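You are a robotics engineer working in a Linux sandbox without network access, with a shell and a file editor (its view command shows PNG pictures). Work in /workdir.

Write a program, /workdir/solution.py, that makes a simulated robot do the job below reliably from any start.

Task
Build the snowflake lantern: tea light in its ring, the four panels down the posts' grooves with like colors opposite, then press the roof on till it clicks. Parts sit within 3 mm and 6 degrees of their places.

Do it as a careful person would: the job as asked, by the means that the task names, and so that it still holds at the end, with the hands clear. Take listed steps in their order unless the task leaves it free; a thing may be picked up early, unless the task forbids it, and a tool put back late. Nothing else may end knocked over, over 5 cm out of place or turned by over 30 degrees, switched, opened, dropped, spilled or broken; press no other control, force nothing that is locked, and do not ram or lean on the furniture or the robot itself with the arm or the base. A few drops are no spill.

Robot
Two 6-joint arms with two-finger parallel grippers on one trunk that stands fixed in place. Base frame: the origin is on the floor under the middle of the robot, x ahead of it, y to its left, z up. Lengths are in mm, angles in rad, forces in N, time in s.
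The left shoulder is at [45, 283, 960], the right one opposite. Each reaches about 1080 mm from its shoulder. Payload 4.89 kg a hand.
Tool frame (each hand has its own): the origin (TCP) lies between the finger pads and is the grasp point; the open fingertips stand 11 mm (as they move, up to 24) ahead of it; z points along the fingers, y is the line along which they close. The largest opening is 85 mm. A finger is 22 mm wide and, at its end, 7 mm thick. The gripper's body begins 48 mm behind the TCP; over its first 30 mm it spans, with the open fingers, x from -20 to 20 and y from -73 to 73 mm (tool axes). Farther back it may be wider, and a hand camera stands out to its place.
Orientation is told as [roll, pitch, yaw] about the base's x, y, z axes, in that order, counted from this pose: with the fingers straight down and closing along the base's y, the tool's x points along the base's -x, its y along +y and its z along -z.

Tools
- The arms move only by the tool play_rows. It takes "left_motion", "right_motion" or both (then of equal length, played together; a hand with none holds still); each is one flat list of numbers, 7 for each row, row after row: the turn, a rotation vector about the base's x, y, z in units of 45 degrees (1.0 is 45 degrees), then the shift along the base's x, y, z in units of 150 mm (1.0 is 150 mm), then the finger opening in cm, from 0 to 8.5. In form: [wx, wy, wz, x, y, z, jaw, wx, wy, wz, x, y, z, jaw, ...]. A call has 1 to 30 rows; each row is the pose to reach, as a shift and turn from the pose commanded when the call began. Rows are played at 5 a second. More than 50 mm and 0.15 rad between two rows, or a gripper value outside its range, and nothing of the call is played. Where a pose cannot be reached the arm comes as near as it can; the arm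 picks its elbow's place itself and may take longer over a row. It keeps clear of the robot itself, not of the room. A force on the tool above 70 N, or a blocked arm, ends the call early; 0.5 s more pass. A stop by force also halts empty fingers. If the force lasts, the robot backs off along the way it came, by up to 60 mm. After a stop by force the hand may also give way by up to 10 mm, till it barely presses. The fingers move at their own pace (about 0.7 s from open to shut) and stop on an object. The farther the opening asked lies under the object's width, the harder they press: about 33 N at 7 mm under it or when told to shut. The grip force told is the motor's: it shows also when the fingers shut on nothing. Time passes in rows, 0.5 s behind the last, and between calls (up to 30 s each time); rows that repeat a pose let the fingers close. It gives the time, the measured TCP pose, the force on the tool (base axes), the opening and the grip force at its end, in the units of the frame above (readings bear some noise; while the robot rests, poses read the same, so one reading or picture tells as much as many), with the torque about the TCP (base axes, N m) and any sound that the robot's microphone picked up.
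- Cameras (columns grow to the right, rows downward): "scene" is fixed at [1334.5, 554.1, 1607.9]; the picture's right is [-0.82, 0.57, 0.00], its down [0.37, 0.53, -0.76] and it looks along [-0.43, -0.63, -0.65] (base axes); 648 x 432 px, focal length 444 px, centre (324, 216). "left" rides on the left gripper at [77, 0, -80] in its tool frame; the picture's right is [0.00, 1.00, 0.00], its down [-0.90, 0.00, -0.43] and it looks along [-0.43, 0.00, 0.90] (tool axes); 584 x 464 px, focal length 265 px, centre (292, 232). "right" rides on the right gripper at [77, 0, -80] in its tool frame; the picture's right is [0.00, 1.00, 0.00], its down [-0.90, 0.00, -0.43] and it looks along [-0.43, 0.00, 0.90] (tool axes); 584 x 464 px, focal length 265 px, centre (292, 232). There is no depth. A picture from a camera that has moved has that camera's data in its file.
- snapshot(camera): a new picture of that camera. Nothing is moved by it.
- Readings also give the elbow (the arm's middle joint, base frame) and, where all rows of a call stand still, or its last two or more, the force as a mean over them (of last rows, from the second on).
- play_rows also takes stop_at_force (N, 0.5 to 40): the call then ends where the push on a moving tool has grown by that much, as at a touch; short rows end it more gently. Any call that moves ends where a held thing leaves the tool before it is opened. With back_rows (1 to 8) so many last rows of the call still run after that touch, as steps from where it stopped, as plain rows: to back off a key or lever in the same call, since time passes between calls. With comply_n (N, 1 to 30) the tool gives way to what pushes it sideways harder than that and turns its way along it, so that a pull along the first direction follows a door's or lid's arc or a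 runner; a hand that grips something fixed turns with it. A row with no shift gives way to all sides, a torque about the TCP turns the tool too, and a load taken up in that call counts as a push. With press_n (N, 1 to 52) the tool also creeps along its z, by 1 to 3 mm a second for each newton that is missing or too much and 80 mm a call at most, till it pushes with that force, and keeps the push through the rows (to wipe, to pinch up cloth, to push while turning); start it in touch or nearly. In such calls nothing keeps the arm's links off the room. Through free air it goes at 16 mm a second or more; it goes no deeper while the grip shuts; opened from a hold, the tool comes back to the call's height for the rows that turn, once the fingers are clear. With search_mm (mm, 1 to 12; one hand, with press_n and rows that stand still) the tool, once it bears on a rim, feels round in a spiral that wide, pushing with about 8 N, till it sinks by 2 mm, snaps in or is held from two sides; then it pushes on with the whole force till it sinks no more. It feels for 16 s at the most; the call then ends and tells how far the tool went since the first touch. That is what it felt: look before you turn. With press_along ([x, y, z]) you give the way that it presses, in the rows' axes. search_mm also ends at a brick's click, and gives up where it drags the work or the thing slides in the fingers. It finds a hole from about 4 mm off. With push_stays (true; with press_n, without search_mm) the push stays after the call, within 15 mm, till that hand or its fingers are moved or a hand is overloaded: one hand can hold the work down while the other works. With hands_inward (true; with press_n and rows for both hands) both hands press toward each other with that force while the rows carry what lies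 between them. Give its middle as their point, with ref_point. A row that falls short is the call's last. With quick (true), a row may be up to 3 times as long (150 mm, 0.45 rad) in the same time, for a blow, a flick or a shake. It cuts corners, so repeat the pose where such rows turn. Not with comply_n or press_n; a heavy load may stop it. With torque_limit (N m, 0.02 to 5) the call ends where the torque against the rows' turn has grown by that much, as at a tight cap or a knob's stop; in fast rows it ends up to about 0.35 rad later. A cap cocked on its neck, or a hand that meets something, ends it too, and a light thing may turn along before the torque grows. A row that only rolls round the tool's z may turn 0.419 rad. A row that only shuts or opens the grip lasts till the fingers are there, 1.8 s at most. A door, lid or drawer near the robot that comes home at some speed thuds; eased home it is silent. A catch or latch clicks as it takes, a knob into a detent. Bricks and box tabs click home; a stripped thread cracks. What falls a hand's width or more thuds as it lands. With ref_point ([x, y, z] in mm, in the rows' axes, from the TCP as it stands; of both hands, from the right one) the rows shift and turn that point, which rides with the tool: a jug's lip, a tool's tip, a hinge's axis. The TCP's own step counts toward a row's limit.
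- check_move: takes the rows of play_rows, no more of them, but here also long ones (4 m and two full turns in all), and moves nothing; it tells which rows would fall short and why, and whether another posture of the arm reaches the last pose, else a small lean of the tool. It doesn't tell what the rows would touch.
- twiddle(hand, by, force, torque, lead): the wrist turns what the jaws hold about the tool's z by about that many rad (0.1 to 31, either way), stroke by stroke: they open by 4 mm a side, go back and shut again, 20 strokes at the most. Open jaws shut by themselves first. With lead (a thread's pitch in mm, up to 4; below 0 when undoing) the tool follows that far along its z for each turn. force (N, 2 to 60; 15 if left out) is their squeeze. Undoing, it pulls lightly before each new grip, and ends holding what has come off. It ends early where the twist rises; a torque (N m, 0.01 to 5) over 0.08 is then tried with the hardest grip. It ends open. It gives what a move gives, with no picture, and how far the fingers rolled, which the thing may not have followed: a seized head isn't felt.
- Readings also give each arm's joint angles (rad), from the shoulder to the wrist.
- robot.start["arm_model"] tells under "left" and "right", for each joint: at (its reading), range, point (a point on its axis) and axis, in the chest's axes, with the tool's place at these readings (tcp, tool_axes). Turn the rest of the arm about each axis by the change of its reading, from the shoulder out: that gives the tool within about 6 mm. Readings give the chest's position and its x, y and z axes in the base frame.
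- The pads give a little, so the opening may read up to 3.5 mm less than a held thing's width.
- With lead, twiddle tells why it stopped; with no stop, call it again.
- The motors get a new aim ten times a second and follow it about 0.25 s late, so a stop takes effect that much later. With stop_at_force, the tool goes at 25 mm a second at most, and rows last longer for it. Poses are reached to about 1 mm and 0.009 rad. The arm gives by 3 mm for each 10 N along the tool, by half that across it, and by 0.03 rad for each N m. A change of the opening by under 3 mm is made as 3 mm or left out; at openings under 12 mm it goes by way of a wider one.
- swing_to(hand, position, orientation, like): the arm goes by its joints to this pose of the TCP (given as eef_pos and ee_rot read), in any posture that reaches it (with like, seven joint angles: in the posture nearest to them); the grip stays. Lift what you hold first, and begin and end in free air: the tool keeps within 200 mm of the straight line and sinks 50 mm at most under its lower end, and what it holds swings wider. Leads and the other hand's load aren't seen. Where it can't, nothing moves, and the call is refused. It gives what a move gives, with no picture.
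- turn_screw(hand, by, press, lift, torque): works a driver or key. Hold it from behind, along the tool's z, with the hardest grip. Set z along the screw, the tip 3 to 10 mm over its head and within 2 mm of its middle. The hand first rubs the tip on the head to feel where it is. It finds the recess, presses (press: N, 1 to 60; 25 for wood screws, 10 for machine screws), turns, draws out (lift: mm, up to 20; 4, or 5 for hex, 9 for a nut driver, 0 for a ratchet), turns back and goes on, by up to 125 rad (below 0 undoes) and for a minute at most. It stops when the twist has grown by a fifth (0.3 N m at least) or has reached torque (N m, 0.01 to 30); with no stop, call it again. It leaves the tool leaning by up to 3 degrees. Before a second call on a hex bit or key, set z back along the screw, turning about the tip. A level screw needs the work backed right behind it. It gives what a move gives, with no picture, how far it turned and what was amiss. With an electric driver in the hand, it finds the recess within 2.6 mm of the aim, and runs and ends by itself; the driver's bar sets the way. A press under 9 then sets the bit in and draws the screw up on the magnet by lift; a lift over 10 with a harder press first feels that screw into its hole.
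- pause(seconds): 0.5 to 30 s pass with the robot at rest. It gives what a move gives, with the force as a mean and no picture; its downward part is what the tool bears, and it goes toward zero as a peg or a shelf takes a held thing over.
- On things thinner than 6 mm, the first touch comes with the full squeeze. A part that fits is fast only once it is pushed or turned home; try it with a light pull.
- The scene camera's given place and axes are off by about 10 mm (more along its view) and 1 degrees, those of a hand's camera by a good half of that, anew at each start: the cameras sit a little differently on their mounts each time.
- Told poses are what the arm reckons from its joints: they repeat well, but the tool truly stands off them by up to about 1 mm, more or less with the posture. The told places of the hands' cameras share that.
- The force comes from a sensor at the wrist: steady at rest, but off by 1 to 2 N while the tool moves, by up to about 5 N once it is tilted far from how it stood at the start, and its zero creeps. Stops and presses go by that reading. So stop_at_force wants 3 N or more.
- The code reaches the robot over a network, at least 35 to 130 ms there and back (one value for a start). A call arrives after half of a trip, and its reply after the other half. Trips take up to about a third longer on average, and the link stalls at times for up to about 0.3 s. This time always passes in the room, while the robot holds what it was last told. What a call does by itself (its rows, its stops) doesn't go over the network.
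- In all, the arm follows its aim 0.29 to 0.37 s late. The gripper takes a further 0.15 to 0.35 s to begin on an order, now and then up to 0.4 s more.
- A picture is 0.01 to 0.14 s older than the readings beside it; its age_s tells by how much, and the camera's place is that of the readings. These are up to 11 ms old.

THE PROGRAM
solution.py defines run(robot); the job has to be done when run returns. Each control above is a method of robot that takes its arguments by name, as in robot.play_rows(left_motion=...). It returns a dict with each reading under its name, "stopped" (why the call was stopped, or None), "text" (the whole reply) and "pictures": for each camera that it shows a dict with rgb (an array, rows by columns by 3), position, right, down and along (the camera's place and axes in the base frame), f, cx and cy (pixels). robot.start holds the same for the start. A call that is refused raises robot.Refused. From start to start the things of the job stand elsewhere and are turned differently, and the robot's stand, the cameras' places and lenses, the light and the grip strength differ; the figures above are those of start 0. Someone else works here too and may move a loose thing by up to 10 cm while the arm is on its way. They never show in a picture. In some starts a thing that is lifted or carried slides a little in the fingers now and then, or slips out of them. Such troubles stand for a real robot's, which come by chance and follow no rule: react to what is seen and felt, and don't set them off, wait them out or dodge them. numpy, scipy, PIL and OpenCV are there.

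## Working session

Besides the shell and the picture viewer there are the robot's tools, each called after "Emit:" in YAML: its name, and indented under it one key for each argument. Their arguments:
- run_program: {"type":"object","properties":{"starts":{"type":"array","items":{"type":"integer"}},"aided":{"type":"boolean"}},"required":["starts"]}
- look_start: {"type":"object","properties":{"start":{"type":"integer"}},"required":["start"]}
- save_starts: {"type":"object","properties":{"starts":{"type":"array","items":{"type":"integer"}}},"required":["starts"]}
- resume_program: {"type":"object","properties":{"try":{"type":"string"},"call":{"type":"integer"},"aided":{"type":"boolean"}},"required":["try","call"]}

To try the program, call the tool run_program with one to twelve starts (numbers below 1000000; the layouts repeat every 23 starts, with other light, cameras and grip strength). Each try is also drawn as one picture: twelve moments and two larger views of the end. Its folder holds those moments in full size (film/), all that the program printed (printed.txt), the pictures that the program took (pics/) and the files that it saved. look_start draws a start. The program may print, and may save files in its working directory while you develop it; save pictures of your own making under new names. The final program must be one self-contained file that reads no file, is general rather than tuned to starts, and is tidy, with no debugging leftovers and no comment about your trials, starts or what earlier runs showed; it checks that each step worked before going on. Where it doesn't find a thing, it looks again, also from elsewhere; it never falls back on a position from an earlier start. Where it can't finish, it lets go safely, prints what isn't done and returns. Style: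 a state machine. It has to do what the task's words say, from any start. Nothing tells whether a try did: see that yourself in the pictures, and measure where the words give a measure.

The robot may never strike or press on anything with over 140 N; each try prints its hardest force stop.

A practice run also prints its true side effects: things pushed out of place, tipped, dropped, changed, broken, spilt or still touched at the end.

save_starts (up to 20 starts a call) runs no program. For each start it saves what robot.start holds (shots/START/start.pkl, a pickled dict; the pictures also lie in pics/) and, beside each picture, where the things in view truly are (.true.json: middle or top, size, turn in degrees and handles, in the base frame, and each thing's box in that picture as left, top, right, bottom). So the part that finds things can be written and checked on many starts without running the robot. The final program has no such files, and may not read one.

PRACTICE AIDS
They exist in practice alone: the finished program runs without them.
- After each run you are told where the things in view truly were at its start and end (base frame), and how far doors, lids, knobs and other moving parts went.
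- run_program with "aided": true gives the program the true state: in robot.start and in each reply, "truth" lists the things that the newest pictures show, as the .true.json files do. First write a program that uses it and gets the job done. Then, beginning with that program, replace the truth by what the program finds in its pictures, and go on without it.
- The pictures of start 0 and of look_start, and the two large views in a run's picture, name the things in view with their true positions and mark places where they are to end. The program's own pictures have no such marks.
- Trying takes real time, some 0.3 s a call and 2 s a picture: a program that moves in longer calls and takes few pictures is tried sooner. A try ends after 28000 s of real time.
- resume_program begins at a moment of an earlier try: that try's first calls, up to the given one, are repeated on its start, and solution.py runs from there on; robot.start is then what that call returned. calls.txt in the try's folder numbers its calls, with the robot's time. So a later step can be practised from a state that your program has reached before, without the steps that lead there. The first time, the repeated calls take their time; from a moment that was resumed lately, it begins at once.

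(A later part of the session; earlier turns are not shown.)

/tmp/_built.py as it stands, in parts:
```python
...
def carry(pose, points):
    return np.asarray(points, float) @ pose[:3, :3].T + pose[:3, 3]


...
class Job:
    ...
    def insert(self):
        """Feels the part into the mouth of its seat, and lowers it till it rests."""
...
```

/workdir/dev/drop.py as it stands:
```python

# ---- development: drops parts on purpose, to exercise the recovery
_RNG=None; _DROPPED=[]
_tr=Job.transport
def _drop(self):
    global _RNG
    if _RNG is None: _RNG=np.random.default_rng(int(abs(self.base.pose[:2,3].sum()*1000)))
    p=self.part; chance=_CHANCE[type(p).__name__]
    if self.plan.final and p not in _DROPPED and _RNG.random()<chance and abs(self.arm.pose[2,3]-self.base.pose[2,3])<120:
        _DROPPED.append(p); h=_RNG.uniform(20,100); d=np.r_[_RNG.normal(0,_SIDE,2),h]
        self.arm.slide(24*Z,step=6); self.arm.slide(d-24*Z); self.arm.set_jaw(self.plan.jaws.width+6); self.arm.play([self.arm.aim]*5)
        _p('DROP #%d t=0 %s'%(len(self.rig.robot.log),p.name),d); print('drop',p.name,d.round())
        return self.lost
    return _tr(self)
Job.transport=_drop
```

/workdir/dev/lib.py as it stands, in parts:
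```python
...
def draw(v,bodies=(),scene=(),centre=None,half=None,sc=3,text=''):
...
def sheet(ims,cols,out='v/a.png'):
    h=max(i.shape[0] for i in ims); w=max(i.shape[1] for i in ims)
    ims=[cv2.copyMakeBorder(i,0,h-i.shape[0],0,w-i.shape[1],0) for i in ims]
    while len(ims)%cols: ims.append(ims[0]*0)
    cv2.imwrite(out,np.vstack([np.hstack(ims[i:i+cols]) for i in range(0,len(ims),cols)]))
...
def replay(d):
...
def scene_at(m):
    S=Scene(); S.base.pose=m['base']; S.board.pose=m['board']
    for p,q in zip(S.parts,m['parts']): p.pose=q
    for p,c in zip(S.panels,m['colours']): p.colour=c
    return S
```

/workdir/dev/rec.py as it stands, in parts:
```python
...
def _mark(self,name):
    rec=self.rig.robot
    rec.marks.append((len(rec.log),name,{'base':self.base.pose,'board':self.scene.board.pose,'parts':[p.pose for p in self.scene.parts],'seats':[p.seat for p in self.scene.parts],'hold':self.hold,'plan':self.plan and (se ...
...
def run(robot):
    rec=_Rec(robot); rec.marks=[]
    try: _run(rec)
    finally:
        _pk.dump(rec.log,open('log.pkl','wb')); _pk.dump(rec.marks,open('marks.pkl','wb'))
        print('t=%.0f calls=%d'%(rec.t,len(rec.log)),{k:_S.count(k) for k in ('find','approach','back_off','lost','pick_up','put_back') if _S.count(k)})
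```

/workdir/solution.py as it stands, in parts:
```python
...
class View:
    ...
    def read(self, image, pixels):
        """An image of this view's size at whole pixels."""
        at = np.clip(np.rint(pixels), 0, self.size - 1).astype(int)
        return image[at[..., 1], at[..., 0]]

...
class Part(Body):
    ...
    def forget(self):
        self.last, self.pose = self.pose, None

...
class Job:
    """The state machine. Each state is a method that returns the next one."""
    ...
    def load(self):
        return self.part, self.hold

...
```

```bash
cd /workdir && cat > dev/resume_b.py <<'E'
# resume_b.py RUN_startN : state from that run's take_stock, light unknown; readings from the resumed call
import sys,pickle,base64,glob
d=sys.argv[1]
log=pickle.load(open('/workdir/runs/%s/log.pkl'%d,'rb')); marks=pickle.load(open('/workdir/runs/%s/marks.pkl'%d,'rb'))
m=[m for m in marks if m[1]=='take_stock'][0]
start={k:v for k,v in log[0][2].items() if k!='pictures'}
blob=base64.b64encode(pickle.dumps((start,m[2]))).decode()
src=''.join(open(f).read() for f in sorted(glob.glob('/workdir/src/*.py')))+open('/workdir/dev/rec.py').read()
src+='''
import base64
_START,_M=_pk.loads(base64.b64decode(%r))
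def _run(rec):
    rec.start={**_START,**rec.start,'pictures':{}}; rec.log[0]=('start',{},rec.start)
    job=Job(rec); S=job.scene; S.base.pose=_M['base']; S.board.pose=_M['board']
    for p,q in zip(S.parts,_M['parts']): p.pose=q
    S.light.forget(); job.tries[S.light]=1
    for p,c in zip(S.panels,_M['colours']): p.colour=c; p.name=c+' panel'
    for a in job.arms: a.mount=_M['mounts'][a.name]; a.white=_M['whites'][a.name]
    job.part=S.light; _mark(job,'calibrate')
    job.survey=lambda: job.choose
    job.run()
'''%blob
open('/workdir/solution.py','w').write(src)
E
python3 dev/resume_b.py 037_start201; ls runs | tail -5
```

```text
036_start203
036_start204
036_start205
036_start206
037_start201
```

Emit:
resume_program:
  try: "036_start201"
  call: 31

```text
start 201: the program ran to its end; ended at 451 s after 199 calls; force stops 0; side effects: none; picture: runs/038_start201/film.png
truly, at the start (base frame, mm): battery tea light middle [800.0, -253.0, 826.0], turned 81.0 degrees; red lantern panel middle [694.0, 72.0, 856.0], turned -90.0 degrees; green lantern panel middle [782.0, 72.0, 856.0], turned -90.0 degrees; red lantern panel middle [782.0, -36.0, 856.0], turned -90.0 degrees; green lantern panel middle [694.0, -36.0, 856.0], turned -90.0 degrees; lantern roof middle [679.0, -328.0, 837.0], turned 37.0 degrees; lantern base middle [738.0, -150.0, 862.0], turned -90.0 degrees; lantern project board middle [738.0, -150.0, 812.0], turned -90.0 degrees
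truly, at the end (base frame, mm): green lantern panel middle [739.0, -191.0, 868.0], turned 0.0 degrees; red lantern panel middle [697.0, -150.0, 868.0], turned 90.0 degrees; green lantern panel middle [738.0, -109.0, 868.0], turned 0.0 degrees; lantern roof middle [738.0, -150.0, 938.0], turned 0.0 degrees; lantern base middle [738.0, -150.0, 862.0], turned -90.0 degrees
The lantern is built.
t=451 calls=200 {'find': 2, 'approach': 7}
```

```bash
cd /workdir && head -70 runs/038_start201/trace.txt | cut -c1-190
```

```text
CHOOSE #1 t=0 tea light
FIND #1 t=0 tea light
      conf tea light True 0.78/81 {'yellow': 1.0, 'cream': 1.0}
      conf tea light True 0.82/88 {'yellow': 1.0, 'cream': 1.0}
      conf tea light True 0.79/68 {'yellow': 1.0, 'cream': 1.0}
      conf tea light True 0.79/70 {'yellow': 1.0, 'cream': 1.0}
      conf tea light True 0.59/75 {'yellow': 1.0, 'cream': 0.73}
      conf tea light True 0.80/88 {'yellow': 1.0, 'cream': 1.0}
      conf tea light False 0.00/0 {}
      conf tea light False 0.42/55 {'yellow': 0.83, 'cream': 0.9}
   ('tea light', (array([ 753., -216.,  829.]), 88)) 
INSPECT #3 t=74 tea light
      base True 0.87/827
      conf tea light True 0.92/72 0.84/89 {'yellow': 1.0, 'cream': 0.92}
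   ('tea light', (array([ 753., -216.,  827.]), 90)) 
CHOOSE #8 t=89 tea light
APPROACH #8 t=89 tea light
      conf tea light True 0.95/64 {'cream': 1.0}
   plan right c14.9 lean105 z4 rest [  55. -240.] ('tea light', (array([ 753., -217.,  828.]), 90))
GRASP #11 t=99 tea light
   width 36.4 force [-0.8 -0.3 -0.8]
TRANSPORT #15 t=106 tea light
ALIGN #18 t=112 tea light
   steer True #25 off 0.41 [  0.2 -20.4  11.6   0.2  -0.3   0.1]
INSERT #25 t=122 tea light
   lower 13.0 False h=13.8 [-0.2 -0.9 -2.8]
   lower 5.0 False h=4.4 [-0.3 -0.6 -3. ]
     [call 27] stopped in row 11 (right hand): the force on the tool changed by as much as was asked; the | None
   lower -5.0 True h=-1.0 [ 0.5 -0.3 -1.7]
RELEASE #28 t=130 tea light
      conf tea light False 0.00/0 0.39/66 {'yellow': 0.0, 'cream': 0.08}
   seat False None
CHOOSE #33 t=137 tea light
FIND #33 t=137 tea light
      conf tea light True 0.85/65 {'yellow': 1.0, 'cream': 0.92}
      conf tea light True 0.84/73 {'cream': 0.92}
      conf tea light True 0.90/58 {'yellow': 1.0, 'cream': 0.9}
      conf tea light True 0.83/87 {'yellow': 1.0, 'cream': 0.92}
      conf tea light True 0.86/59 {'yellow': 1.0, 'cream': 0.83}
      conf tea light False 0.55/86 {'yellow': 1.0, 'cream': 0.92}
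      conf tea light True 0.84/58 {'yellow': 1.0, 'cream': 0.75}
      conf tea light True 0.91/65 {'yellow': 1.0, 'cream': 0.92}
   ('tea light', (array([ 793., -392.,  835.]), 2)) 
INSPECT #35 t=142 tea light
      conf tea light True 0.96/78 0.99/89 {'yellow': 1.0, 'cream': 0.96}
   ('tea light', (array([ 793., -397.,  831.]), 0)) 
CHOOSE #40 t=157 tea light
APPROACH #40 t=157 tea light
      conf tea light True 0.97/89 {'yellow': 1.0, 'cream': 0.92}
   plan right c0.5 lean0 z28 final [0. 0.] ('tea light', (array([ 793., -397.,  832.]), 0))
GRASP #42 t=160 tea light
   width 36.8 force [-0.2 -0.4  0.6]
TRANSPORT #46 t=166 tea light
WATCH #49 t=172 tea light
   eye [  0.2 265.8 157.8] w 36.8
ALIGN #50 t=177 tea light
      base True 0.86/728
      conf tea light True 0.97/62 0.84/50 {'yellow': 1.0, 'cream': 0.92}
   measure True hold-plan [ 0.4 -0.1 -0.5 -0.7 -0.6 -0. ] base [ 738.3 -150.5   -0.1]
   steer True #58 off 0.18 [-0.1 -0.1 98.8  0.1 -0.3  0.2]
   steer True #59 off 0.20 [-0.   0.1  9.4  0.1 -0.3  0.2]
      base True 0.87/551
      conf tea light True 0.97/58 0.86/44 {'yellow': 1.0, 'cream': 0.92}
   measure True hold-plan [ 0.4  0.1 -0.3 -0.2 -0.6 -0. ] base [ 738.2 -150.5   -0. ]
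INSERT #61 t=187 tea light
   lower -1.0 False h=1.0 [-0.8  0.1  3.2]
   lower 5.0 False h=1.0 [-0.8  0.1  3.2]
     [call 62] stopped in row 4 (right hand): the force on the tool changed by as much as was asked; the  | None
   lower -5.0 True h=1.0 [-0.2  0.4  1.2]
RELEASE #63 t=193 tea light
```

View /workdir/runs/038_start201/film.png

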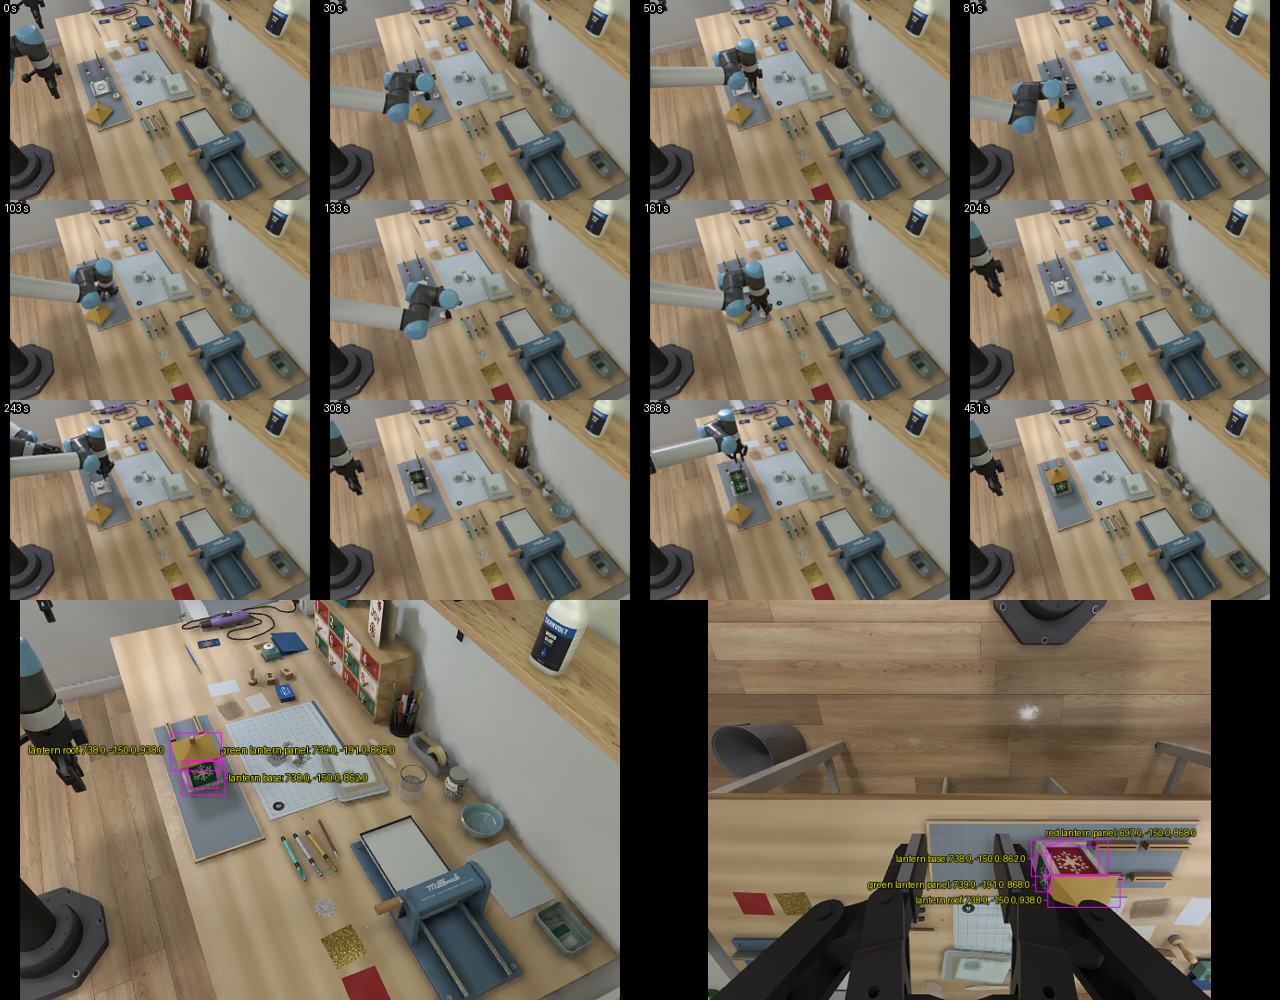

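```bash
cd /workdir && cat dev/drop2.py; cat dev/build.sh; timeout 500 python3 dev/t_lost.py '02[02]_*' 2>&1 | cut -c1-220 | tail -40
```

```text
# ---- development: drops parts on purpose at any place of their way, to exercise the recovery
_RNG=None; _DROPPED=[]
_tr=Job.transport
def _drop(self):
    global _RNG
    if _RNG is None: _RNG=np.random.default_rng(int(abs(self.base.pose[:2,3].sum()*1000)))
    p=self.part; chance=_CHANCE[type(p).__name__]
    if self.plan.final and p not in _DROPPED and len(_DROPPED)<_MOST and _RNG.random()<chance:
        _DROPPED.append(p); self.lift_out()
        if _MODE=='flat':
            at=carry(self.scene.board.pose,[_RNG.uniform(-40,40),_RNG.uniform(-150,-110),0]) if _RNG.random()<0.5 else carry(self.scene.board.pose,[_RNG.uniform(110,125),_RNG.uniform(-50,200),-9])
            goal=shift(at+3*Z)@rotation(_RNG.uniform(-40,40)*Z)@placed(self.arm.pose@self.hold,0)@rotation(8*X)@inv(self.hold)
            self.travel(self.arm,goal,self.load); self.arm.set_jaw(85.); d=at
        else:
            goal=self.planner.aloft(self.arm,self.seat@self.plan.grip,self.load); d=np.array(_RNG.uniform(*_SHARE))
            self.arm.move(between(self.arm.aim,goal,d)); self.arm.set_jaw(self.plan.jaws.width+6); d=d*100
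        self.arm.play([self.arm.aim]*5)
        _p('DROP #%d t=0 %s'%(len(self.rig.robot.log),p.name),d); print('drop',p.name,d.round())
        return self.lost
    return _tr(self)
Job.transport=_drop
#!/bin/bash
cd /workdir; cat src/*.py dev/rec.py > solution.py
if [ -n "$1" ]; then echo "_CHANCE=dict(Light=$1,Panel=$2,Roof=$3); _SIDE=$4" >> solution.py; cat dev/drop.py >> solution.py; fi
python3 -m py_compile solution.py && wc -l src/*.py | tail -1
020_start135 green panel [-108.  111.   -3.] tilt 78  88:100%+ 90:100%+ 92:100%+
020_start135 red panel [ 45. 115.  47.] tilt 3  180:88%+ 182:88%+ 184:88%+
020_start137 red panel [-105.  222.   -1.] tilt 77  109:100%+ 111:100%+ 113:100%+
020_start138 red panel [-95. 213.   5.] tilt 72  61:100%+ 63:100%+ 65:100%+
020_start138 green panel [ 95. 218.  12.] tilt 81  137:100%+ 139:100%+ 141:100%+
020_start138 green panel [-42. 113.  47.] tilt 1  156:88%+ 158:88%+ 160:88%+
020_start139 tea light [-118. -136.   19.] tilt 15  33:100%+ 35:100%+ 37:100%+
020_start139 red panel [-44. 222.  47.] tilt 3  77:88%+ 79:88%+ 81:88%+
020_start139 green panel [ 46. 219.  54.] tilt 13  121:92%+ 123:92%+ 125:92%+
020_start140 red panel [ 44. 112.  54.] tilt 14  134:92%+ 136:92%+ 138:92%+
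020_start141 tea light [ -52. -241.   24.] tilt 1  57:100%+ 59:100%+ 61:100%+
020_start141 red panel [-43. 222.  47.] tilt 3  105:88%+ 107:88%+ 110:88%+
020_start141 green panel [-44. 114.  47.] tilt 3  177:88%+ 179:88%+ 182:88%+
020_start141 red panel [ 44. 117.  54.] tilt 14  221:92%+ 223:92%+ 226:83%
020_start141 roof [  56. -212.   20.] tilt 0  266:100%+ 268:100%+ 270:100%+
020_start142 green panel [-103.  112.   -2.] tilt 77  114:100%+ 116:100%+ 118:100%+
020_start142 green panel [ 48. 220.  47.] tilt 0  174:76%+ 176:73%+ 178:88%+
022_start155 red panel [  37. -112.    0.] tilt 91  59:100%+ 61:100%+ 63:100%+
022_start155 red panel [  36. -115.  -11.] tilt 72  74:100%WRONG9 77:85% 80:100%WRONG11
022_start155 red panel [  38. -113.   -0.] tilt 90  101:100%+ 103:100%+ 105:100%+
022_start155 red panel [  38. -113.    0.] tilt 89  116:100%+ 118:100%+ 120:100%+
022_start155 red panel [  38. -113.    0.] tilt 90  131:100%+ 133:100%+ 135:100%+
022_start155 red panel [  38. -113.    0.] tilt 91  146:100%+ 148:100%+ 150:100%+
022_start156 green panel [209. -58.   2.] tilt 90  82:100%+ 85:100%+ 87:100%+
022_start157 green panel [222.  18.   7.] tilt 89  91:100%+ 93:100%+ 95:100%+
022_start158 tea light [ -0. -95.  23.] tilt 0  40:100%+ 42:100%+ 44:100%+
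022_start158 green panel [ -27. -129.    1.] tilt 90  111:100%+ 114:100%+ 116:100%+
022_start158 green panel [ -27. -128.    1.] tilt 90  127:100%+ 129:100%+ 131:100%+
022_start158 green panel [ -27. -128.    1.] tilt 90  142:100%+ 144:100%+ 146:100%+
022_start158 green panel [ -26. -127.    1.] tilt 90  157:100%+ 159:100%+ 161:100%+
022_start158 green panel [ -26. -127.    1.] tilt 90  172:100%+ 174:100%+ 176:100%+
022_start158 green panel [ -26. -127.    1.] tilt 90  187:100%+ 189:100%+ 191:100%+
022_start158 green panel [ -26. -127.    1.] tilt 90  202:100%+ 204:100%+ 206:100%+
[99, 97]
```

```bash
cd /workdir && bash dev/build.sh && echo "_CHANCE=dict(Light=1,Panel=0,Roof=0); _MOST=1; _MODE='way'; _SHARE=(0.3,0.8)" >> solution.py && cat dev/drop2.py >> solution.py && cat >> solution.py <<'E'
_ch=Job.choose
Job.choose=lambda self: self.finish if self.scene.light.seat is not None else _ch(self)
E
python3 -m py_compile solution.py
```

```text
 1753 total
```

Emit:
run_program:
  starts: [183,184,185,186,187,188,189,190,191,192,193,194]
  aided: true

```text
start 183: the program ran to its end; ended at 430 s after 173 calls; force stops 0; side effects: none; picture: runs/039_start183/film.png
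truly, at the start (base frame, mm): battery tea light middle [943.0, 186.0, 824.0], turned 158.0 degrees; red lantern panel middle [794.0, 272.0, 856.0], turned -90.0 degrees; green lantern panel middle [882.0, 272.0, 856.0], turned -90.0 degrees; red lantern panel middle [882.0, 164.0, 856.0], turned -90.0 degrees; green lantern panel middle [794.0, 164.0, 856.0], turned -90.0 degrees; lantern roof middle [869.0, -99.0, 837.0], turned 93.0 degrees; lantern base middle [838.0, 50.0, 862.0], turned -90.0 degrees; lantern project board middle [838.0, 50.0, 812.0], turned -90.0 degrees
truly, at the end (base frame, mm): battery tea light middle [838.0, 50.0, 838.0], turned -17.0 degrees; red lantern panel middle [794.0, 272.0, 856.0], turned -90.0 degrees; green lantern panel middle [882.0, 272.0, 856.0], turned -90.0 degrees; red lantern panel middle [882.0, 164.0, 856.0], turned -90.0 degrees; green lantern panel middle [794.0, 164.0, 856.0], turned -90.0 degrees; lantern roof middle [869.0, -99.0, 837.0], turned 93.0 degrees
truly, parts that move: star punch button slides from 0 (shut) to 8 (open) mm: -0 at the start, -0 to -0 on the way, -0 at the end
drop tea light 61.0
Not built in: green panel, red panel, red panel, green panel, roof
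t=430 calls=174 {'find': 6, 'approach': 8, 'lost': 1}

start 184: the program ran to its end; ended at 138 s after 64 calls; force stops 0; side effects: none; picture: runs/039_start184/film.png
truly, at the start (base frame, mm): battery tea light middle [728.0, -29.0, 822.0], turned 88.0 degrees; red lantern panel middle [794.0, 222.0, 856.0], turned -90.0 degrees; green lantern panel middle [882.0, 222.0, 856.0], turned -90.0 degrees; red lantern panel middle [882.0, 114.0, 856.0], turned -90.0 degrees; green lantern panel middle [794.0, 114.0, 856.0], turned -90.0 degrees; lantern roof middle [938.0, -254.0, 836.0], turned -39.0 degrees
truly, at the end (base frame, mm): battery tea light middle [838.0, -1.0, 838.0], turned 95.0 degrees; red lantern panel middle [794.0, 222.0, 856.0], turned -90.0 degrees; green lantern panel middle [882.0, 222.0, 856.0], turned -90.0 degrees; red lantern panel middle [882.0, 114.0, 856.0], turned -90.0 degrees; green lantern panel middle [794.0, 114.0, 856.0], turned -90.0 degrees; lantern roof middle [939.0, -254.0, 836.0], turned -39.0 degrees
drop tea light 31.0
Not built in: green panel, red panel, red panel, green panel, roof
t=138 calls=65 {'find': 1, 'approach': 2, 'lost': 1}

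start 185: the program ran to its end; ended at 141 s after 66 calls; force stops 0; side effects: none; picture: runs/039_start185/film.png
truly, at the start (base frame, mm): battery tea light middle [726.0, -185.0, 822.0], turned -132.0 degrees; red lantern panel middle [794.0, 172.0, 856.0], turned -90.0 degrees; green lantern panel middle [882.0, 172.0, 856.0], turned -90.0 degrees; red lantern panel middle [882.0, 64.0, 856.0], turned -90.0 degrees; green lantern panel middle [794.0, 64.0, 856.0], turned -90.0 degrees; lantern roof middle [878.0, -308.0, 837.0], turned -6.0 degrees
truly, at the end (base frame, mm): battery tea light middle [838.0, -50.0, 838.0], turned 176.0 degrees; red lantern panel middle [794.0, 172.0, 856.0], turned -90.0 degrees; green lantern panel middle [882.0, 172.0, 856.0], turned -90.0 degrees; red lantern panel middle [882.0, 64.0, 856.0], turned -90.0 degrees; green lantern panel middle [794.0, 64.0, 856.0], turned -90.0 degrees; lantern roof middle [878.0, -308.0, 837.0], turned -6.0 degrees
drop tea light 59.0
Not built in: green panel, red panel, red panel, green panel, roof
t=141 calls=67 {'find': 1, 'approach': 2, 'lost': 1}

start 186: the program ran to its end; ended at 469 s after 195 calls; force stops 0; side effects: lantern light on the floor; picture: runs/039_start186/film.png
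truly, at the start (base frame, mm): battery tea light middle [724.0, 10.0, 822.0], turned -49.0 degrees; red lantern panel middle [794.0, 172.0, 856.0], turned -90.0 degrees; green lantern panel middle [882.0, 172.0, 856.0], turned -90.0 degrees; red lantern panel middle [882.0, 64.0, 856.0], turned -90.0 degrees; green lantern panel middle [794.0, 64.0, 856.0], turned -90.0 degrees; lantern roof middle [885.0, -291.0, 837.0], turned 81.0 degrees; lantern base middle [838.0, -50.0, 862.0], turned -90.0 degrees; lantern project board middle [838.0, -50.0, 812.0], turned -90.0 degrees; teal sparkle pen middle [977.0, -415.0, 806.0], turned 92.0 degrees
truly, at the end (base frame, mm): battery tea light middle [607.0, -67.0, 17.0], turned -65.0 degrees; red lantern panel middle [794.0, 172.0, 856.0], turned -90.0 degrees; green lantern panel middle [882.0, 172.0, 856.0], turned -90.0 degrees; red lantern panel middle [882.0, 64.0, 856.0], turned -90.0 degrees; green lantern panel middle [794.0, 64.0, 856.0], turned -90.0 degrees; lantern roof middle [885.0, -291.0, 837.0], turned 81.0 degrees
truly, parts that move: star punch button slides from 0 (shut) to 8 (open) mm: -0 at the start, -0 to -0 on the way, -0 at the end; die press crank turns from 0 (shut) to 1440 (open) degrees: 0 at the start, 0 to 0 on the way, 0 at the end
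drop tea light 48.0
The tea light was not found.
The tea light was not found.
Not built in: tea light, green panel, red panel, red panel, green panel, roof
t=469 calls=196 {'find': 7, 'approach': 1, 'lost': 1}

start 187: the program ran to its end; ended at 194 s after 96 calls; force stops 0; side effects: none; picture: runs/039_start187/film.png
truly, at the start (base frame, mm): battery tea light middle [892.0, -139.0, 824.0], turned 74.0 degrees; red lantern panel middle [744.0, 172.0, 856.0], turned -90.0 degrees; green lantern panel middle [832.0, 172.0, 856.0], turned -90.0 degrees; red lantern panel middle [832.0, 64.0, 856.0], turned -90.0 degrees; green lantern panel middle [744.0, 64.0, 856.0], turned -90.0 degrees; lantern roof middle [843.0, -265.0, 837.0], turned -81.0 degrees; lantern base middle [788.0, -50.0, 862.0], turned -90.0 degrees; lantern project board middle [788.0, -50.0, 812.0], turned -90.0 degrees; large acrylic block middle [955.0, 225.0, 806.0], turned -82.0 degrees; white background card middle [970.0, 350.0, 800.0], turned -94.0 degrees
truly, at the end (base frame, mm): battery tea light middle [788.0, -50.0, 838.0], turned 68.0 degrees; red lantern panel middle [744.0, 172.0, 856.0], turned -90.0 degrees; green lantern panel middle [832.0, 172.0, 856.0], turned -90.0 degrees; red lantern panel middle [832.0, 64.0, 856.0], turned -90.0 degrees; green lantern panel middle [744.0, 64.0, 856.0], turned -90.0 degrees; lantern roof middle [843.0, -265.0, 837.0], turned -81.0 degrees
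drop tea light 74.0
Not built in: green panel, red panel, red panel, green panel, roof
t=194 calls=97 {'find': 1, 'approach': 3, 'lost': 1}

start 188: the program ran to its end; ended at 129 s after 61 calls; force stops 0; side effects: none; picture: runs/039_start188/film.png
truly, at the start (base frame, mm): battery tea light middle [930.0, -194.0, 826.0], turned -50.0 degrees; red lantern panel middle [794.0, 72.0, 856.0], turned -90.0 degrees; green lantern panel middle [882.0, 72.0, 856.0], turned -90.0 degrees; red lantern panel middle [882.0, -36.0, 856.0], turned -90.0 degrees; green lantern panel middle [794.0, -36.0, 856.0], turned -90.0 degrees; lantern roof middle [802.0, -386.0, 837.0], turned -132.0 degrees
truly, at the end (base frame, mm): battery tea light middle [838.0, -150.0, 838.0], turned -63.0 degrees; red lantern panel middle [794.0, 72.0, 856.0], turned -90.0 degrees; green lantern panel middle [882.0, 72.0, 856.0], turned -90.0 degrees; red lantern panel middle [882.0, -36.0, 856.0], turned -90.0 degrees; green lantern panel middle [794.0, -36.0, 856.0], turned -90.0 degrees; lantern roof middle [802.0, -386.0, 837.0], turned -132.0 degrees
drop tea light 40.0
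Not built in: green panel, red panel, red panel, green panel, roof
t=129 calls=62 {'find': 1, 'approach': 2, 'lost': 1}

start 189: the program ran to its end; ended at 139 s after 67 calls; force stops 0; side effects: none; picture: runs/039_start189/film.png
truly, at the start (base frame, mm): battery tea light middle [727.0, -14.0, 822.0], turned 158.0 degrees; red lantern panel middle [794.0, 222.0, 856.0], turned -90.0 degrees; green lantern panel middle [882.0, 222.0, 856.0], turned -90.0 degrees; red lantern panel middle [882.0, 114.0, 856.0], turned -90.0 degrees; green lantern panel middle [794.0, 114.0, 856.0], turned -90.0 degrees; lantern roof middle [881.0, -269.0, 837.0], turned 24.0 degrees; lantern base middle [838.0, 0.0, 862.0], turned -90.0 degrees; lantern project board middle [838.0, 0.0, 812.0], turned -90.0 degrees
truly, at the end (base frame, mm): battery tea light middle [837.0, 0.0, 838.0], turned -135.0 degrees; red lantern panel middle [794.0, 222.0, 856.0], turned -90.0 degrees; green lantern panel middle [882.0, 222.0, 856.0], turned -90.0 degrees; red lantern panel middle [882.0, 114.0, 856.0], turned -90.0 degrees; green lantern panel middle [794.0, 114.0, 856.0], turned -90.0 degrees; lantern roof middle [881.0, -269.0, 837.0], turned 24.0 degrees
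drop tea light 68.0
Not built in: green panel, red panel, red panel, green panel, roof
t=139 calls=68 {'find': 1, 'approach': 2, 'lost': 1}

start 190: the program ran to its end; ended at 142 s after 64 calls; force stops 0; side effects: none; picture: runs/039_start190/film.png
truly, at the start (base frame, mm): battery tea light middle [702.0, -113.0, 826.0], turned -110.0 degrees; red lantern panel middle [744.0, 222.0, 856.0], turned -90.0 degrees; green lantern panel middle [832.0, 222.0, 856.0], turned -90.0 degrees; red lantern panel middle [832.0, 114.0, 856.0], turned -90.0 degrees; green lantern panel middle [744.0, 114.0, 856.0], turned -90.0 degrees; lantern roof middle [766.0, -273.0, 837.0], turned 69.0 degrees; lantern base middle [788.0, 0.0, 862.0], turned -90.0 degrees; lantern project board middle [788.0, 0.0, 812.0], turned -90.0 degrees
truly, at the end (base frame, mm): battery tea light middle [789.0, -1.0, 838.0], turned -158.0 degrees; red lantern panel middle [744.0, 222.0, 856.0], turned -90.0 degrees; green lantern panel middle [832.0, 222.0, 856.0], turned -90.0 degrees; red lantern panel middle [832.0, 114.0, 856.0], turned -90.0 degrees; green lantern panel middle [744.0, 114.0, 856.0], turned -90.0 degrees; lantern roof middle [766.0, -273.0, 837.0], turned 69.0 degrees
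drop tea light 51.0
Not built in: green panel, red panel, red panel, green panel, roof
t=142 calls=65 {'find': 1, 'approach': 2, 'lost': 1}

start 191: the program ran to its end; ended at 512 s after 208 calls; force stops 0; side effects: lantern light on the floor; picture: runs/039_start191/film.png
truly, at the start (base frame, mm): battery tea light middle [726.0, -168.0, 822.0], turned 151.0 degrees; red lantern panel middle [794.0, 222.0, 856.0], turned -90.0 degrees; green lantern panel middle [882.0, 222.0, 856.0], turned -90.0 degrees; red lantern panel middle [882.0, 114.0, 856.0], turned -90.0 degrees; green lantern panel middle [794.0, 114.0, 856.0], turned -90.0 degrees; lantern roof middle [928.0, -179.0, 837.0], turned 70.0 degrees
truly, at the end (base frame, mm): battery tea light middle [205.0, 236.0, 19.0], turned -75.0 degrees; red lantern panel middle [794.0, 222.0, 856.0], turned -90.0 degrees; green lantern panel middle [882.0, 222.0, 856.0], turned -90.0 degrees; red lantern panel middle [882.0, 114.0, 856.0], turned -90.0 degrees; green lantern panel middle [794.0, 114.0, 856.0], turned -90.0 degrees; lantern roof middle [928.0, -179.0, 837.0], turned 70.0 degrees
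truly, parts that move: star punch button slides from 0 (shut) to 8 (open) mm: -0 at the start, -0 to -0 on the way, -0 at the end
drop tea light 64.0
The tea light was not found.
The tea light was not found.
The tea light was not found.
Not built in: tea light, green panel, red panel, red panel, green panel, roof
t=511 calls=209 {'find': 6, 'approach': 1, 'lost': 1}

start 192: the program ran to its end; ended at 313 s after 119 calls; force stops 0; side effects: none; picture: runs/039_start192/film.png
truly, at the start (base frame, mm): battery tea light middle [750.0, -209.0, 826.0], turned 58.0 degrees; red lantern panel middle [794.0, 172.0, 856.0], turned -90.0 degrees; green lantern panel middle [882.0, 172.0, 856.0], turned -90.0 degrees; red lantern panel middle [882.0, 64.0, 856.0], turned -90.0 degrees; green lantern panel middle [794.0, 64.0, 856.0], turned -90.0 degrees; lantern roof middle [874.0, -198.0, 837.0], turned 14.0 degrees
truly, at the end (base frame, mm): battery tea light middle [838.0, -120.0, 821.0], turned 55.0 degrees; red lantern panel middle [794.0, 172.0, 856.0], turned -90.0 degrees; green lantern panel middle [882.0, 172.0, 856.0], turned -90.0 degrees; red lantern panel middle [882.0, 64.0, 856.0], turned -90.0 degrees; green lantern panel middle [794.0, 64.0, 856.0], turned -90.0 degrees; lantern roof middle [874.0, -198.0, 837.0], turned 14.0 degrees
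drop tea light 67.0
No hand can take the tea light where it seems to lie.
No hand can take the tea light where it seems to lie.
No hand can take the tea light where it seems to lie.
No hand can take the tea light where it seems to lie.
No hand can take the tea light where it seems to lie.
No hand can take the tea light where it seems to lie.
Not built in: tea light, green panel, red panel, red panel, green panel, roof
t=313 calls=120 {'find': 7, 'approach': 7, 'lost': 1}

start 193: the program ran to its end; ended at 268 s after 101 calls; force stops 0; side effects: none; picture: runs/039_start193/film.png
truly, at the start (base frame, mm): battery tea light middle [732.0, -21.0, 823.0], turned -21.0 degrees; red lantern panel middle [794.0, 72.0, 856.0], turned -90.0 degrees; green lantern panel middle [882.0, 72.0, 856.0], turned -90.0 degrees; red lantern panel middle [882.0, -36.0, 856.0], turned -90.0 degrees; green lantern panel middle [794.0, -36.0, 856.0], turned -90.0 degrees; lantern roof middle [866.0, -440.0, 836.0], turned -14.0 degrees; lantern base middle [838.0, -150.0, 862.0], turned -90.0 degrees; lantern project board middle [838.0, -150.0, 812.0], turned -90.0 degrees
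truly, at the end (base frame, mm): battery tea light middle [821.0, -61.0, 827.0], turned 164.0 degrees; red lantern panel middle [794.0, 72.0, 856.0], turned -90.0 degrees; green lantern panel middle [882.0, 72.0, 856.0], turned -90.0 degrees; red lantern panel middle [882.0, -36.0, 856.0], turned -90.0 degrees; green lantern panel middle [794.0, -36.0, 856.0], turned -90.0 degrees; lantern roof middle [866.0, -440.0, 836.0], turned -14.0 degrees
truly, parts that move: die press bed slides from 0 (shut) to 220 (open) mm: 0 at the start, 0 to 0 on the way, 0 at the end
drop tea light 71.0
No hand can take the tea light where it seems to lie.
No hand can take the tea light where it seems to lie.
No hand can take the tea light where it seems to lie.
No hand can take the tea light where it seems to lie.
No hand can take the tea light where it seems to lie.
No hand can take the tea light where it seems to lie.
Not built in: tea light, green panel, red panel, red panel, green panel, roof
t=268 calls=102 {'find': 7, 'approach': 7, 'lost': 1}

start 194: the program ran to its end; ended at 349 s after 126 calls; force stops 0; side effects: none; picture: runs/039_start194/film.png
truly, at the start (base frame, mm): battery tea light middle [680.0, 47.0, 823.0], turned 176.0 degrees; red lantern panel middle [744.0, 172.0, 856.0], turned -90.0 degrees; green lantern panel middle [832.0, 172.0, 856.0], turned -90.0 degrees; red lantern panel middle [832.0, 64.0, 856.0], turned -90.0 degrees; green lantern panel middle [744.0, 64.0, 856.0], turned -90.0 degrees; lantern roof middle [733.0, -267.0, 837.0], turned -102.0 degrees; lantern base middle [788.0, -50.0, 862.0], turned -90.0 degrees; lantern project board middle [788.0, -50.0, 812.0], turned -90.0 degrees
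truly, at the end (base frame, mm): battery tea light middle [805.0, 132.0, 821.0], turned 45.0 degrees; red lantern panel middle [744.0, 172.0, 856.0], turned -90.0 degrees; green lantern panel middle [832.0, 172.0, 856.0], turned -90.0 degrees; red lantern panel middle [832.0, 64.0, 856.0], turned -90.0 degrees; green lantern panel middle [744.0, 64.0, 856.0], turned -90.0 degrees; lantern roof middle [733.0, -267.0, 837.0], turned -102.0 degrees
drop tea light 74.0
No hand can take the tea light where it seems to lie.
No hand can take the tea light where it seems to lie.
No hand can take the tea light where it seems to lie.
No hand can take the tea light where it seems to lie.
No hand can take the tea light where it seems to lie.
No hand can take the tea light where it seems to lie.
Not built in: tea light, green panel, red panel, red panel, green panel, roof
t=349 calls=127 {'find': 7, 'approach': 7, 'lost': 1}
```

```bash
cd /workdir && for s in 183 192 193 194; do echo == $s; grep -v "conf\|base True" runs/039_start$s/trace.txt | sed -n '/^DROP/,$p' | cut -c1-150 | grep -v "^CHOOSE\|^ALIGN\|steer\|lower" | head -$([ $s = 183 ] && echo 70 || echo 14); done; cat > dev/t_nogrip.py <<'E'
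import sys; sys.path.insert(0,'dev')
from lib import *
ims=[]
for s in sys.argv[1:]:
    log,marks,views=replay('runs/'+s)
    k,_,m=[m for m in marks if m[1]=='inspect' and m[2]['parts'][0] is not None][0]
    S=scene_at(m); p=S.light
    for v in [v for v in views if v.i<k][-3:]: ims.append(draw(v,[p],S,p.centre,90,2,s+' %d'%v.i))
    print(s,carry(inv(S.board.pose),p.centre),(inv(S.board.pose)@p.pose)[:3,2],(inv(S.board.pose)@p.pose)[:3,3])
sheet(ims,3)
E
python3 dev/t_nogrip.py 039_start192 039_start193 039_start194
```

```text
== 183
DROP #59 t=0 tea light 60.626066749167684
LOST #59 t=146 tea light
FIND #62 t=153 tea light
   ('tea light', (array([997., 293., 835.]), 151)) 
INSPECT #67 t=167 tea light
   ('tea light', (array([831.,  -8., 822.]), 97)) 
APPROACH #72 t=180 tea light
   plan right c14.4 lean105 z4 rest [ -55. -240.] ('tea light', None)
FIND #75 t=192 tea light
   ('tea light', (array([829.,  -0., 835.]), 92)) 
INSPECT #80 t=204 tea light
   ('tea light', (array([1105.,  366.,  824.]), 89)) 
APPROACH #86 t=223 tea light
   plan left c9.2 lean45 z26 rest [ -55. -240.] ('tea light', None)
FIND #89 t=233 tea light
   ('tea light', (array([834.,   3., 828.]), 92)) 
INSPECT #93 t=243 tea light
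   ('tea light', (array([833.,   2., 827.]), 90)) 
APPROACH #99 t=262 tea light
   plan right c17.1 lean120 z1 rest [ -55. -240.] ('tea light', None)
FIND #102 t=272 tea light
   ('tea light', (array([834.,   2., 828.]), 96)) 
INSPECT #107 t=288 tea light
   ('tea light', (array([833.,   2., 827.]), 90)) 
APPROACH #113 t=306 tea light
   plan right c16.9 lean105 z4 rest [ -55. -240.] ('tea light', (array([833.,   1., 829.]), 88))
GRASP #116 t=317 tea light
   width 36.5 force [-0.3 -0.2  0. ]
TRANSPORT #120 t=323 tea light
INSERT #132 t=344 tea light
     [call 134] stopped in row 11 (right hand): the force on the tool changed by as much as was asked; the | None
RELEASE #135 t=352 tea light
   seat False None
FIND #140 t=359 tea light
   ('tea light', (array([ 783., -178.,  831.]), 1)) 
INSPECT #142 t=363 tea light
   ('tea light', (array([ 783., -180.,  832.]), 0)) 
APPROACH #146 t=376 tea light
   plan right c7.0 lean5 z28 final [0. 0.] ('tea light', (array([ 783., -180.,  832.]), 0))
GRASP #148 t=387 tea light
   width 36.8 force [0.1 0.1 0.1]
TRANSPORT #152 t=394 tea light
WATCH #155 t=399 tea light
   eye [  0.6 265.9 157.4] w 36.8
   measure True hold-plan [ 0.5 -0.1 -0.1 -0.5  0.1  0.2] base [838.2  50.2   0.1]
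   measure True hold-plan [ 0.8 -0.3 -0.3 -0.3  0.   0.2] base [838.4  50.2   0.1]
INSERT #167 t=414 tea light
     [call 167] stopped in row 14 (right hand): the force on the tool changed by as much as was asked; the | None
RELEASE #168 t=418 tea light
   seat True [-0.3 -0.   0.2 -0.8  0.  -0. ]
FINISH #174 t=430 tea light
== 192
DROP #30 t=0 tea light 67.45795005020688
LOST #30 t=69 tea light
FIND #33 t=76 tea light
   ('tea light', (array([ 834., -119.,  817.]), 131)) 
INSPECT #35 t=80 tea light
   ('tea light', (array([ 834., -118.,  817.]), 133)) 
APPROACH #39 t=89 tea light
FIND #39 t=89 tea light
   ('tea light', (array([ 829., -118.,  826.]), 93)) 
INSPECT #49 t=118 tea light
   ('tea light', (array([ 834., -119.,  817.]), 132)) 
APPROACH #55 t=135 tea light
FIND #55 t=135 tea light
   ('tea light', (array([ 833., -119.,  819.]), 133)) 
== 193
DROP #30 t=0 tea light 71.25329022915705
LOST #30 t=70 tea light
FIND #33 t=76 tea light
   ('tea light', (array([818., -65., 833.]), 97)) 
INSPECT #35 t=80 tea light
   ('tea light', (array([820., -67., 827.]), 90)) 
APPROACH #41 t=98 tea light
FIND #41 t=98 tea light
   ('tea light', (array([821., -80., 808.]), 86)) 
INSPECT #46 t=112 tea light
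   ('tea light', (array([820., -67., 827.]), 91)) 
APPROACH #52 t=131 tea light
FIND #52 t=131 tea light
   ('tea light', (array([820., -68., 836.]), 88)) 
== 194
DROP #30 t=0 tea light 74.46455452149505
LOST #30 t=75 tea light
FIND #33 t=82 tea light
   ('tea light', (array([804., 134., 815.]), 135)) 
INSPECT #61 t=150 tea light
   ('tea light', (array([803., 136., 817.]), 132)) 
APPROACH #66 t=166 tea light
FIND #66 t=166 tea light
   ('tea light', (array([804., 134., 814.]), 134)) 
INSPECT #71 t=179 tea light
   ('tea light', (array([803., 135., 817.]), 132)) 
APPROACH #76 t=196 tea light
FIND #76 t=196 tea light
   ('tea light', (array([804., 135., 820.]), 136)) 
039_start192 [ -3.41 -68.16   8.52] [-0.7   0.21 -0.69] [ 12.63 -72.99  24.29]
039_start193 [-18.3   83.61  18.14] [-0.27 -0.96 -0.01] [-12.05 105.75  18.27]
039_start194 [ 15.22 186.04   8.5 ] [-0.33  0.67 -0.67] [ 22.91 170.71  23.82]
```

View /workdir/v/a.png

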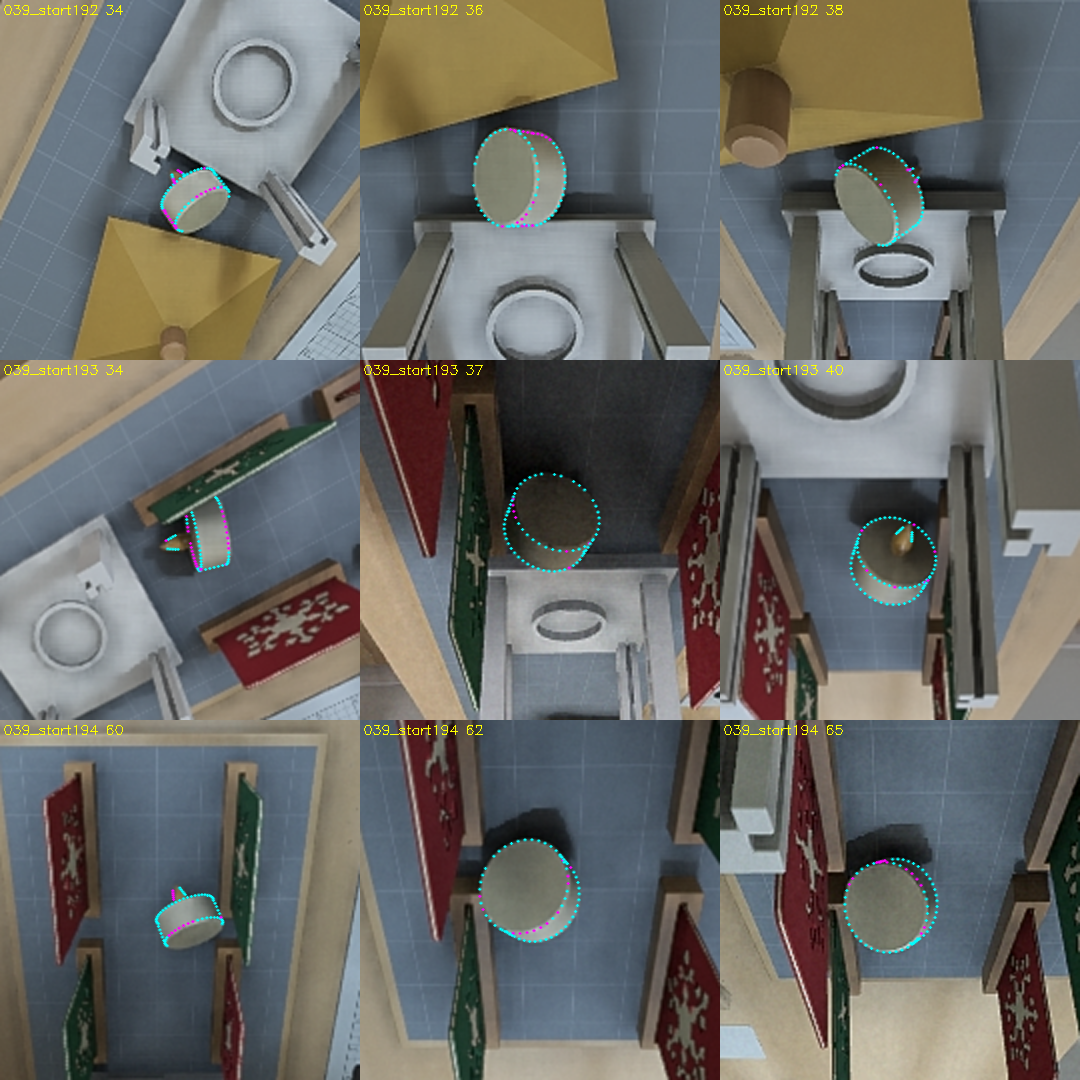

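```bash
cd /workdir && for r in $(ls runs | cut -d_ -f1 | sort -u); do n=$(ls -d runs/${r}_* | wc -l); t=$(ls runs/${r}_*/trace.txt 2>/dev/null | wc -l); d=$(grep -l "^DROP" runs/${r}_*/trace.txt 2>/dev/null | wc -l); l=$(for f in runs/${r}_*/trace.txt; do [ -f $f ] && ! grep -q "^DROP" $f && grep -B3 "^LOST" $f | grep -E "^(LOST|TRANSPORT|GRASP|BACK_OFF|HOLD_OUT|PICK_UP)" | tr '\n' ' ' | cut -c1-110 | sed "s|^|$(basename $(dirname $f)): |"; done); echo "$r n=$n traces=$t hooked=$d $l"; done | awk '$2!="n=1" || NF>4'
```

```text
007 n=12 traces=0 hooked=0 
008 n=8 traces=0 hooked=0 
010 n=4 traces=4 hooked=0 
011 n=4 traces=4 hooked=0 
012 n=12 traces=12 hooked=0 012_start101: LOST #113 t=211 panel GRASP #121 t=229 panel LOST #125 t=235 panel GRASP #133 t=252 panel LOST #137 t=259 pane
012_start112: LOST #54 t=109 panel 
013 n=12 traces=12 hooked=0 
014 n=6 traces=6 hooked=0 014_start114: TRANSPORT #172 t=326 red panel LOST #174 t=330 red panel 
014_start125: TRANSPORT #134 t=256 red panel LOST #136 t=260 red panel 
019 n=8 traces=8 hooked=8 
020 n=8 traces=8 hooked=7 
021 n=12 traces=12 hooked=0 021_start143: TRANSPORT #127 t=244 green panel LOST #129 t=246 green panel 
022 n=4 traces=4 hooked=4 
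026 n=6 traces=6 hooked=6 
027 n=8 traces=8 hooked=8 
028 n=1 traces=1 hooked=0 028_start169: HOLD_OUT #6 t=383 red panel LOST #7 t=385 red panel 
029 n=12 traces=12 hooked=0 
030 n=1 traces=1 hooked=0 030_start178: LOST #28 t=333 roof 
031 n=1 traces=1 hooked=0 031_start178: LOST #21 t=327 roof 
035 n=12 traces=0 hooked=0 
036 n=12 traces=0 hooked=0 
039 n=12 traces=12 hooked=12 
```

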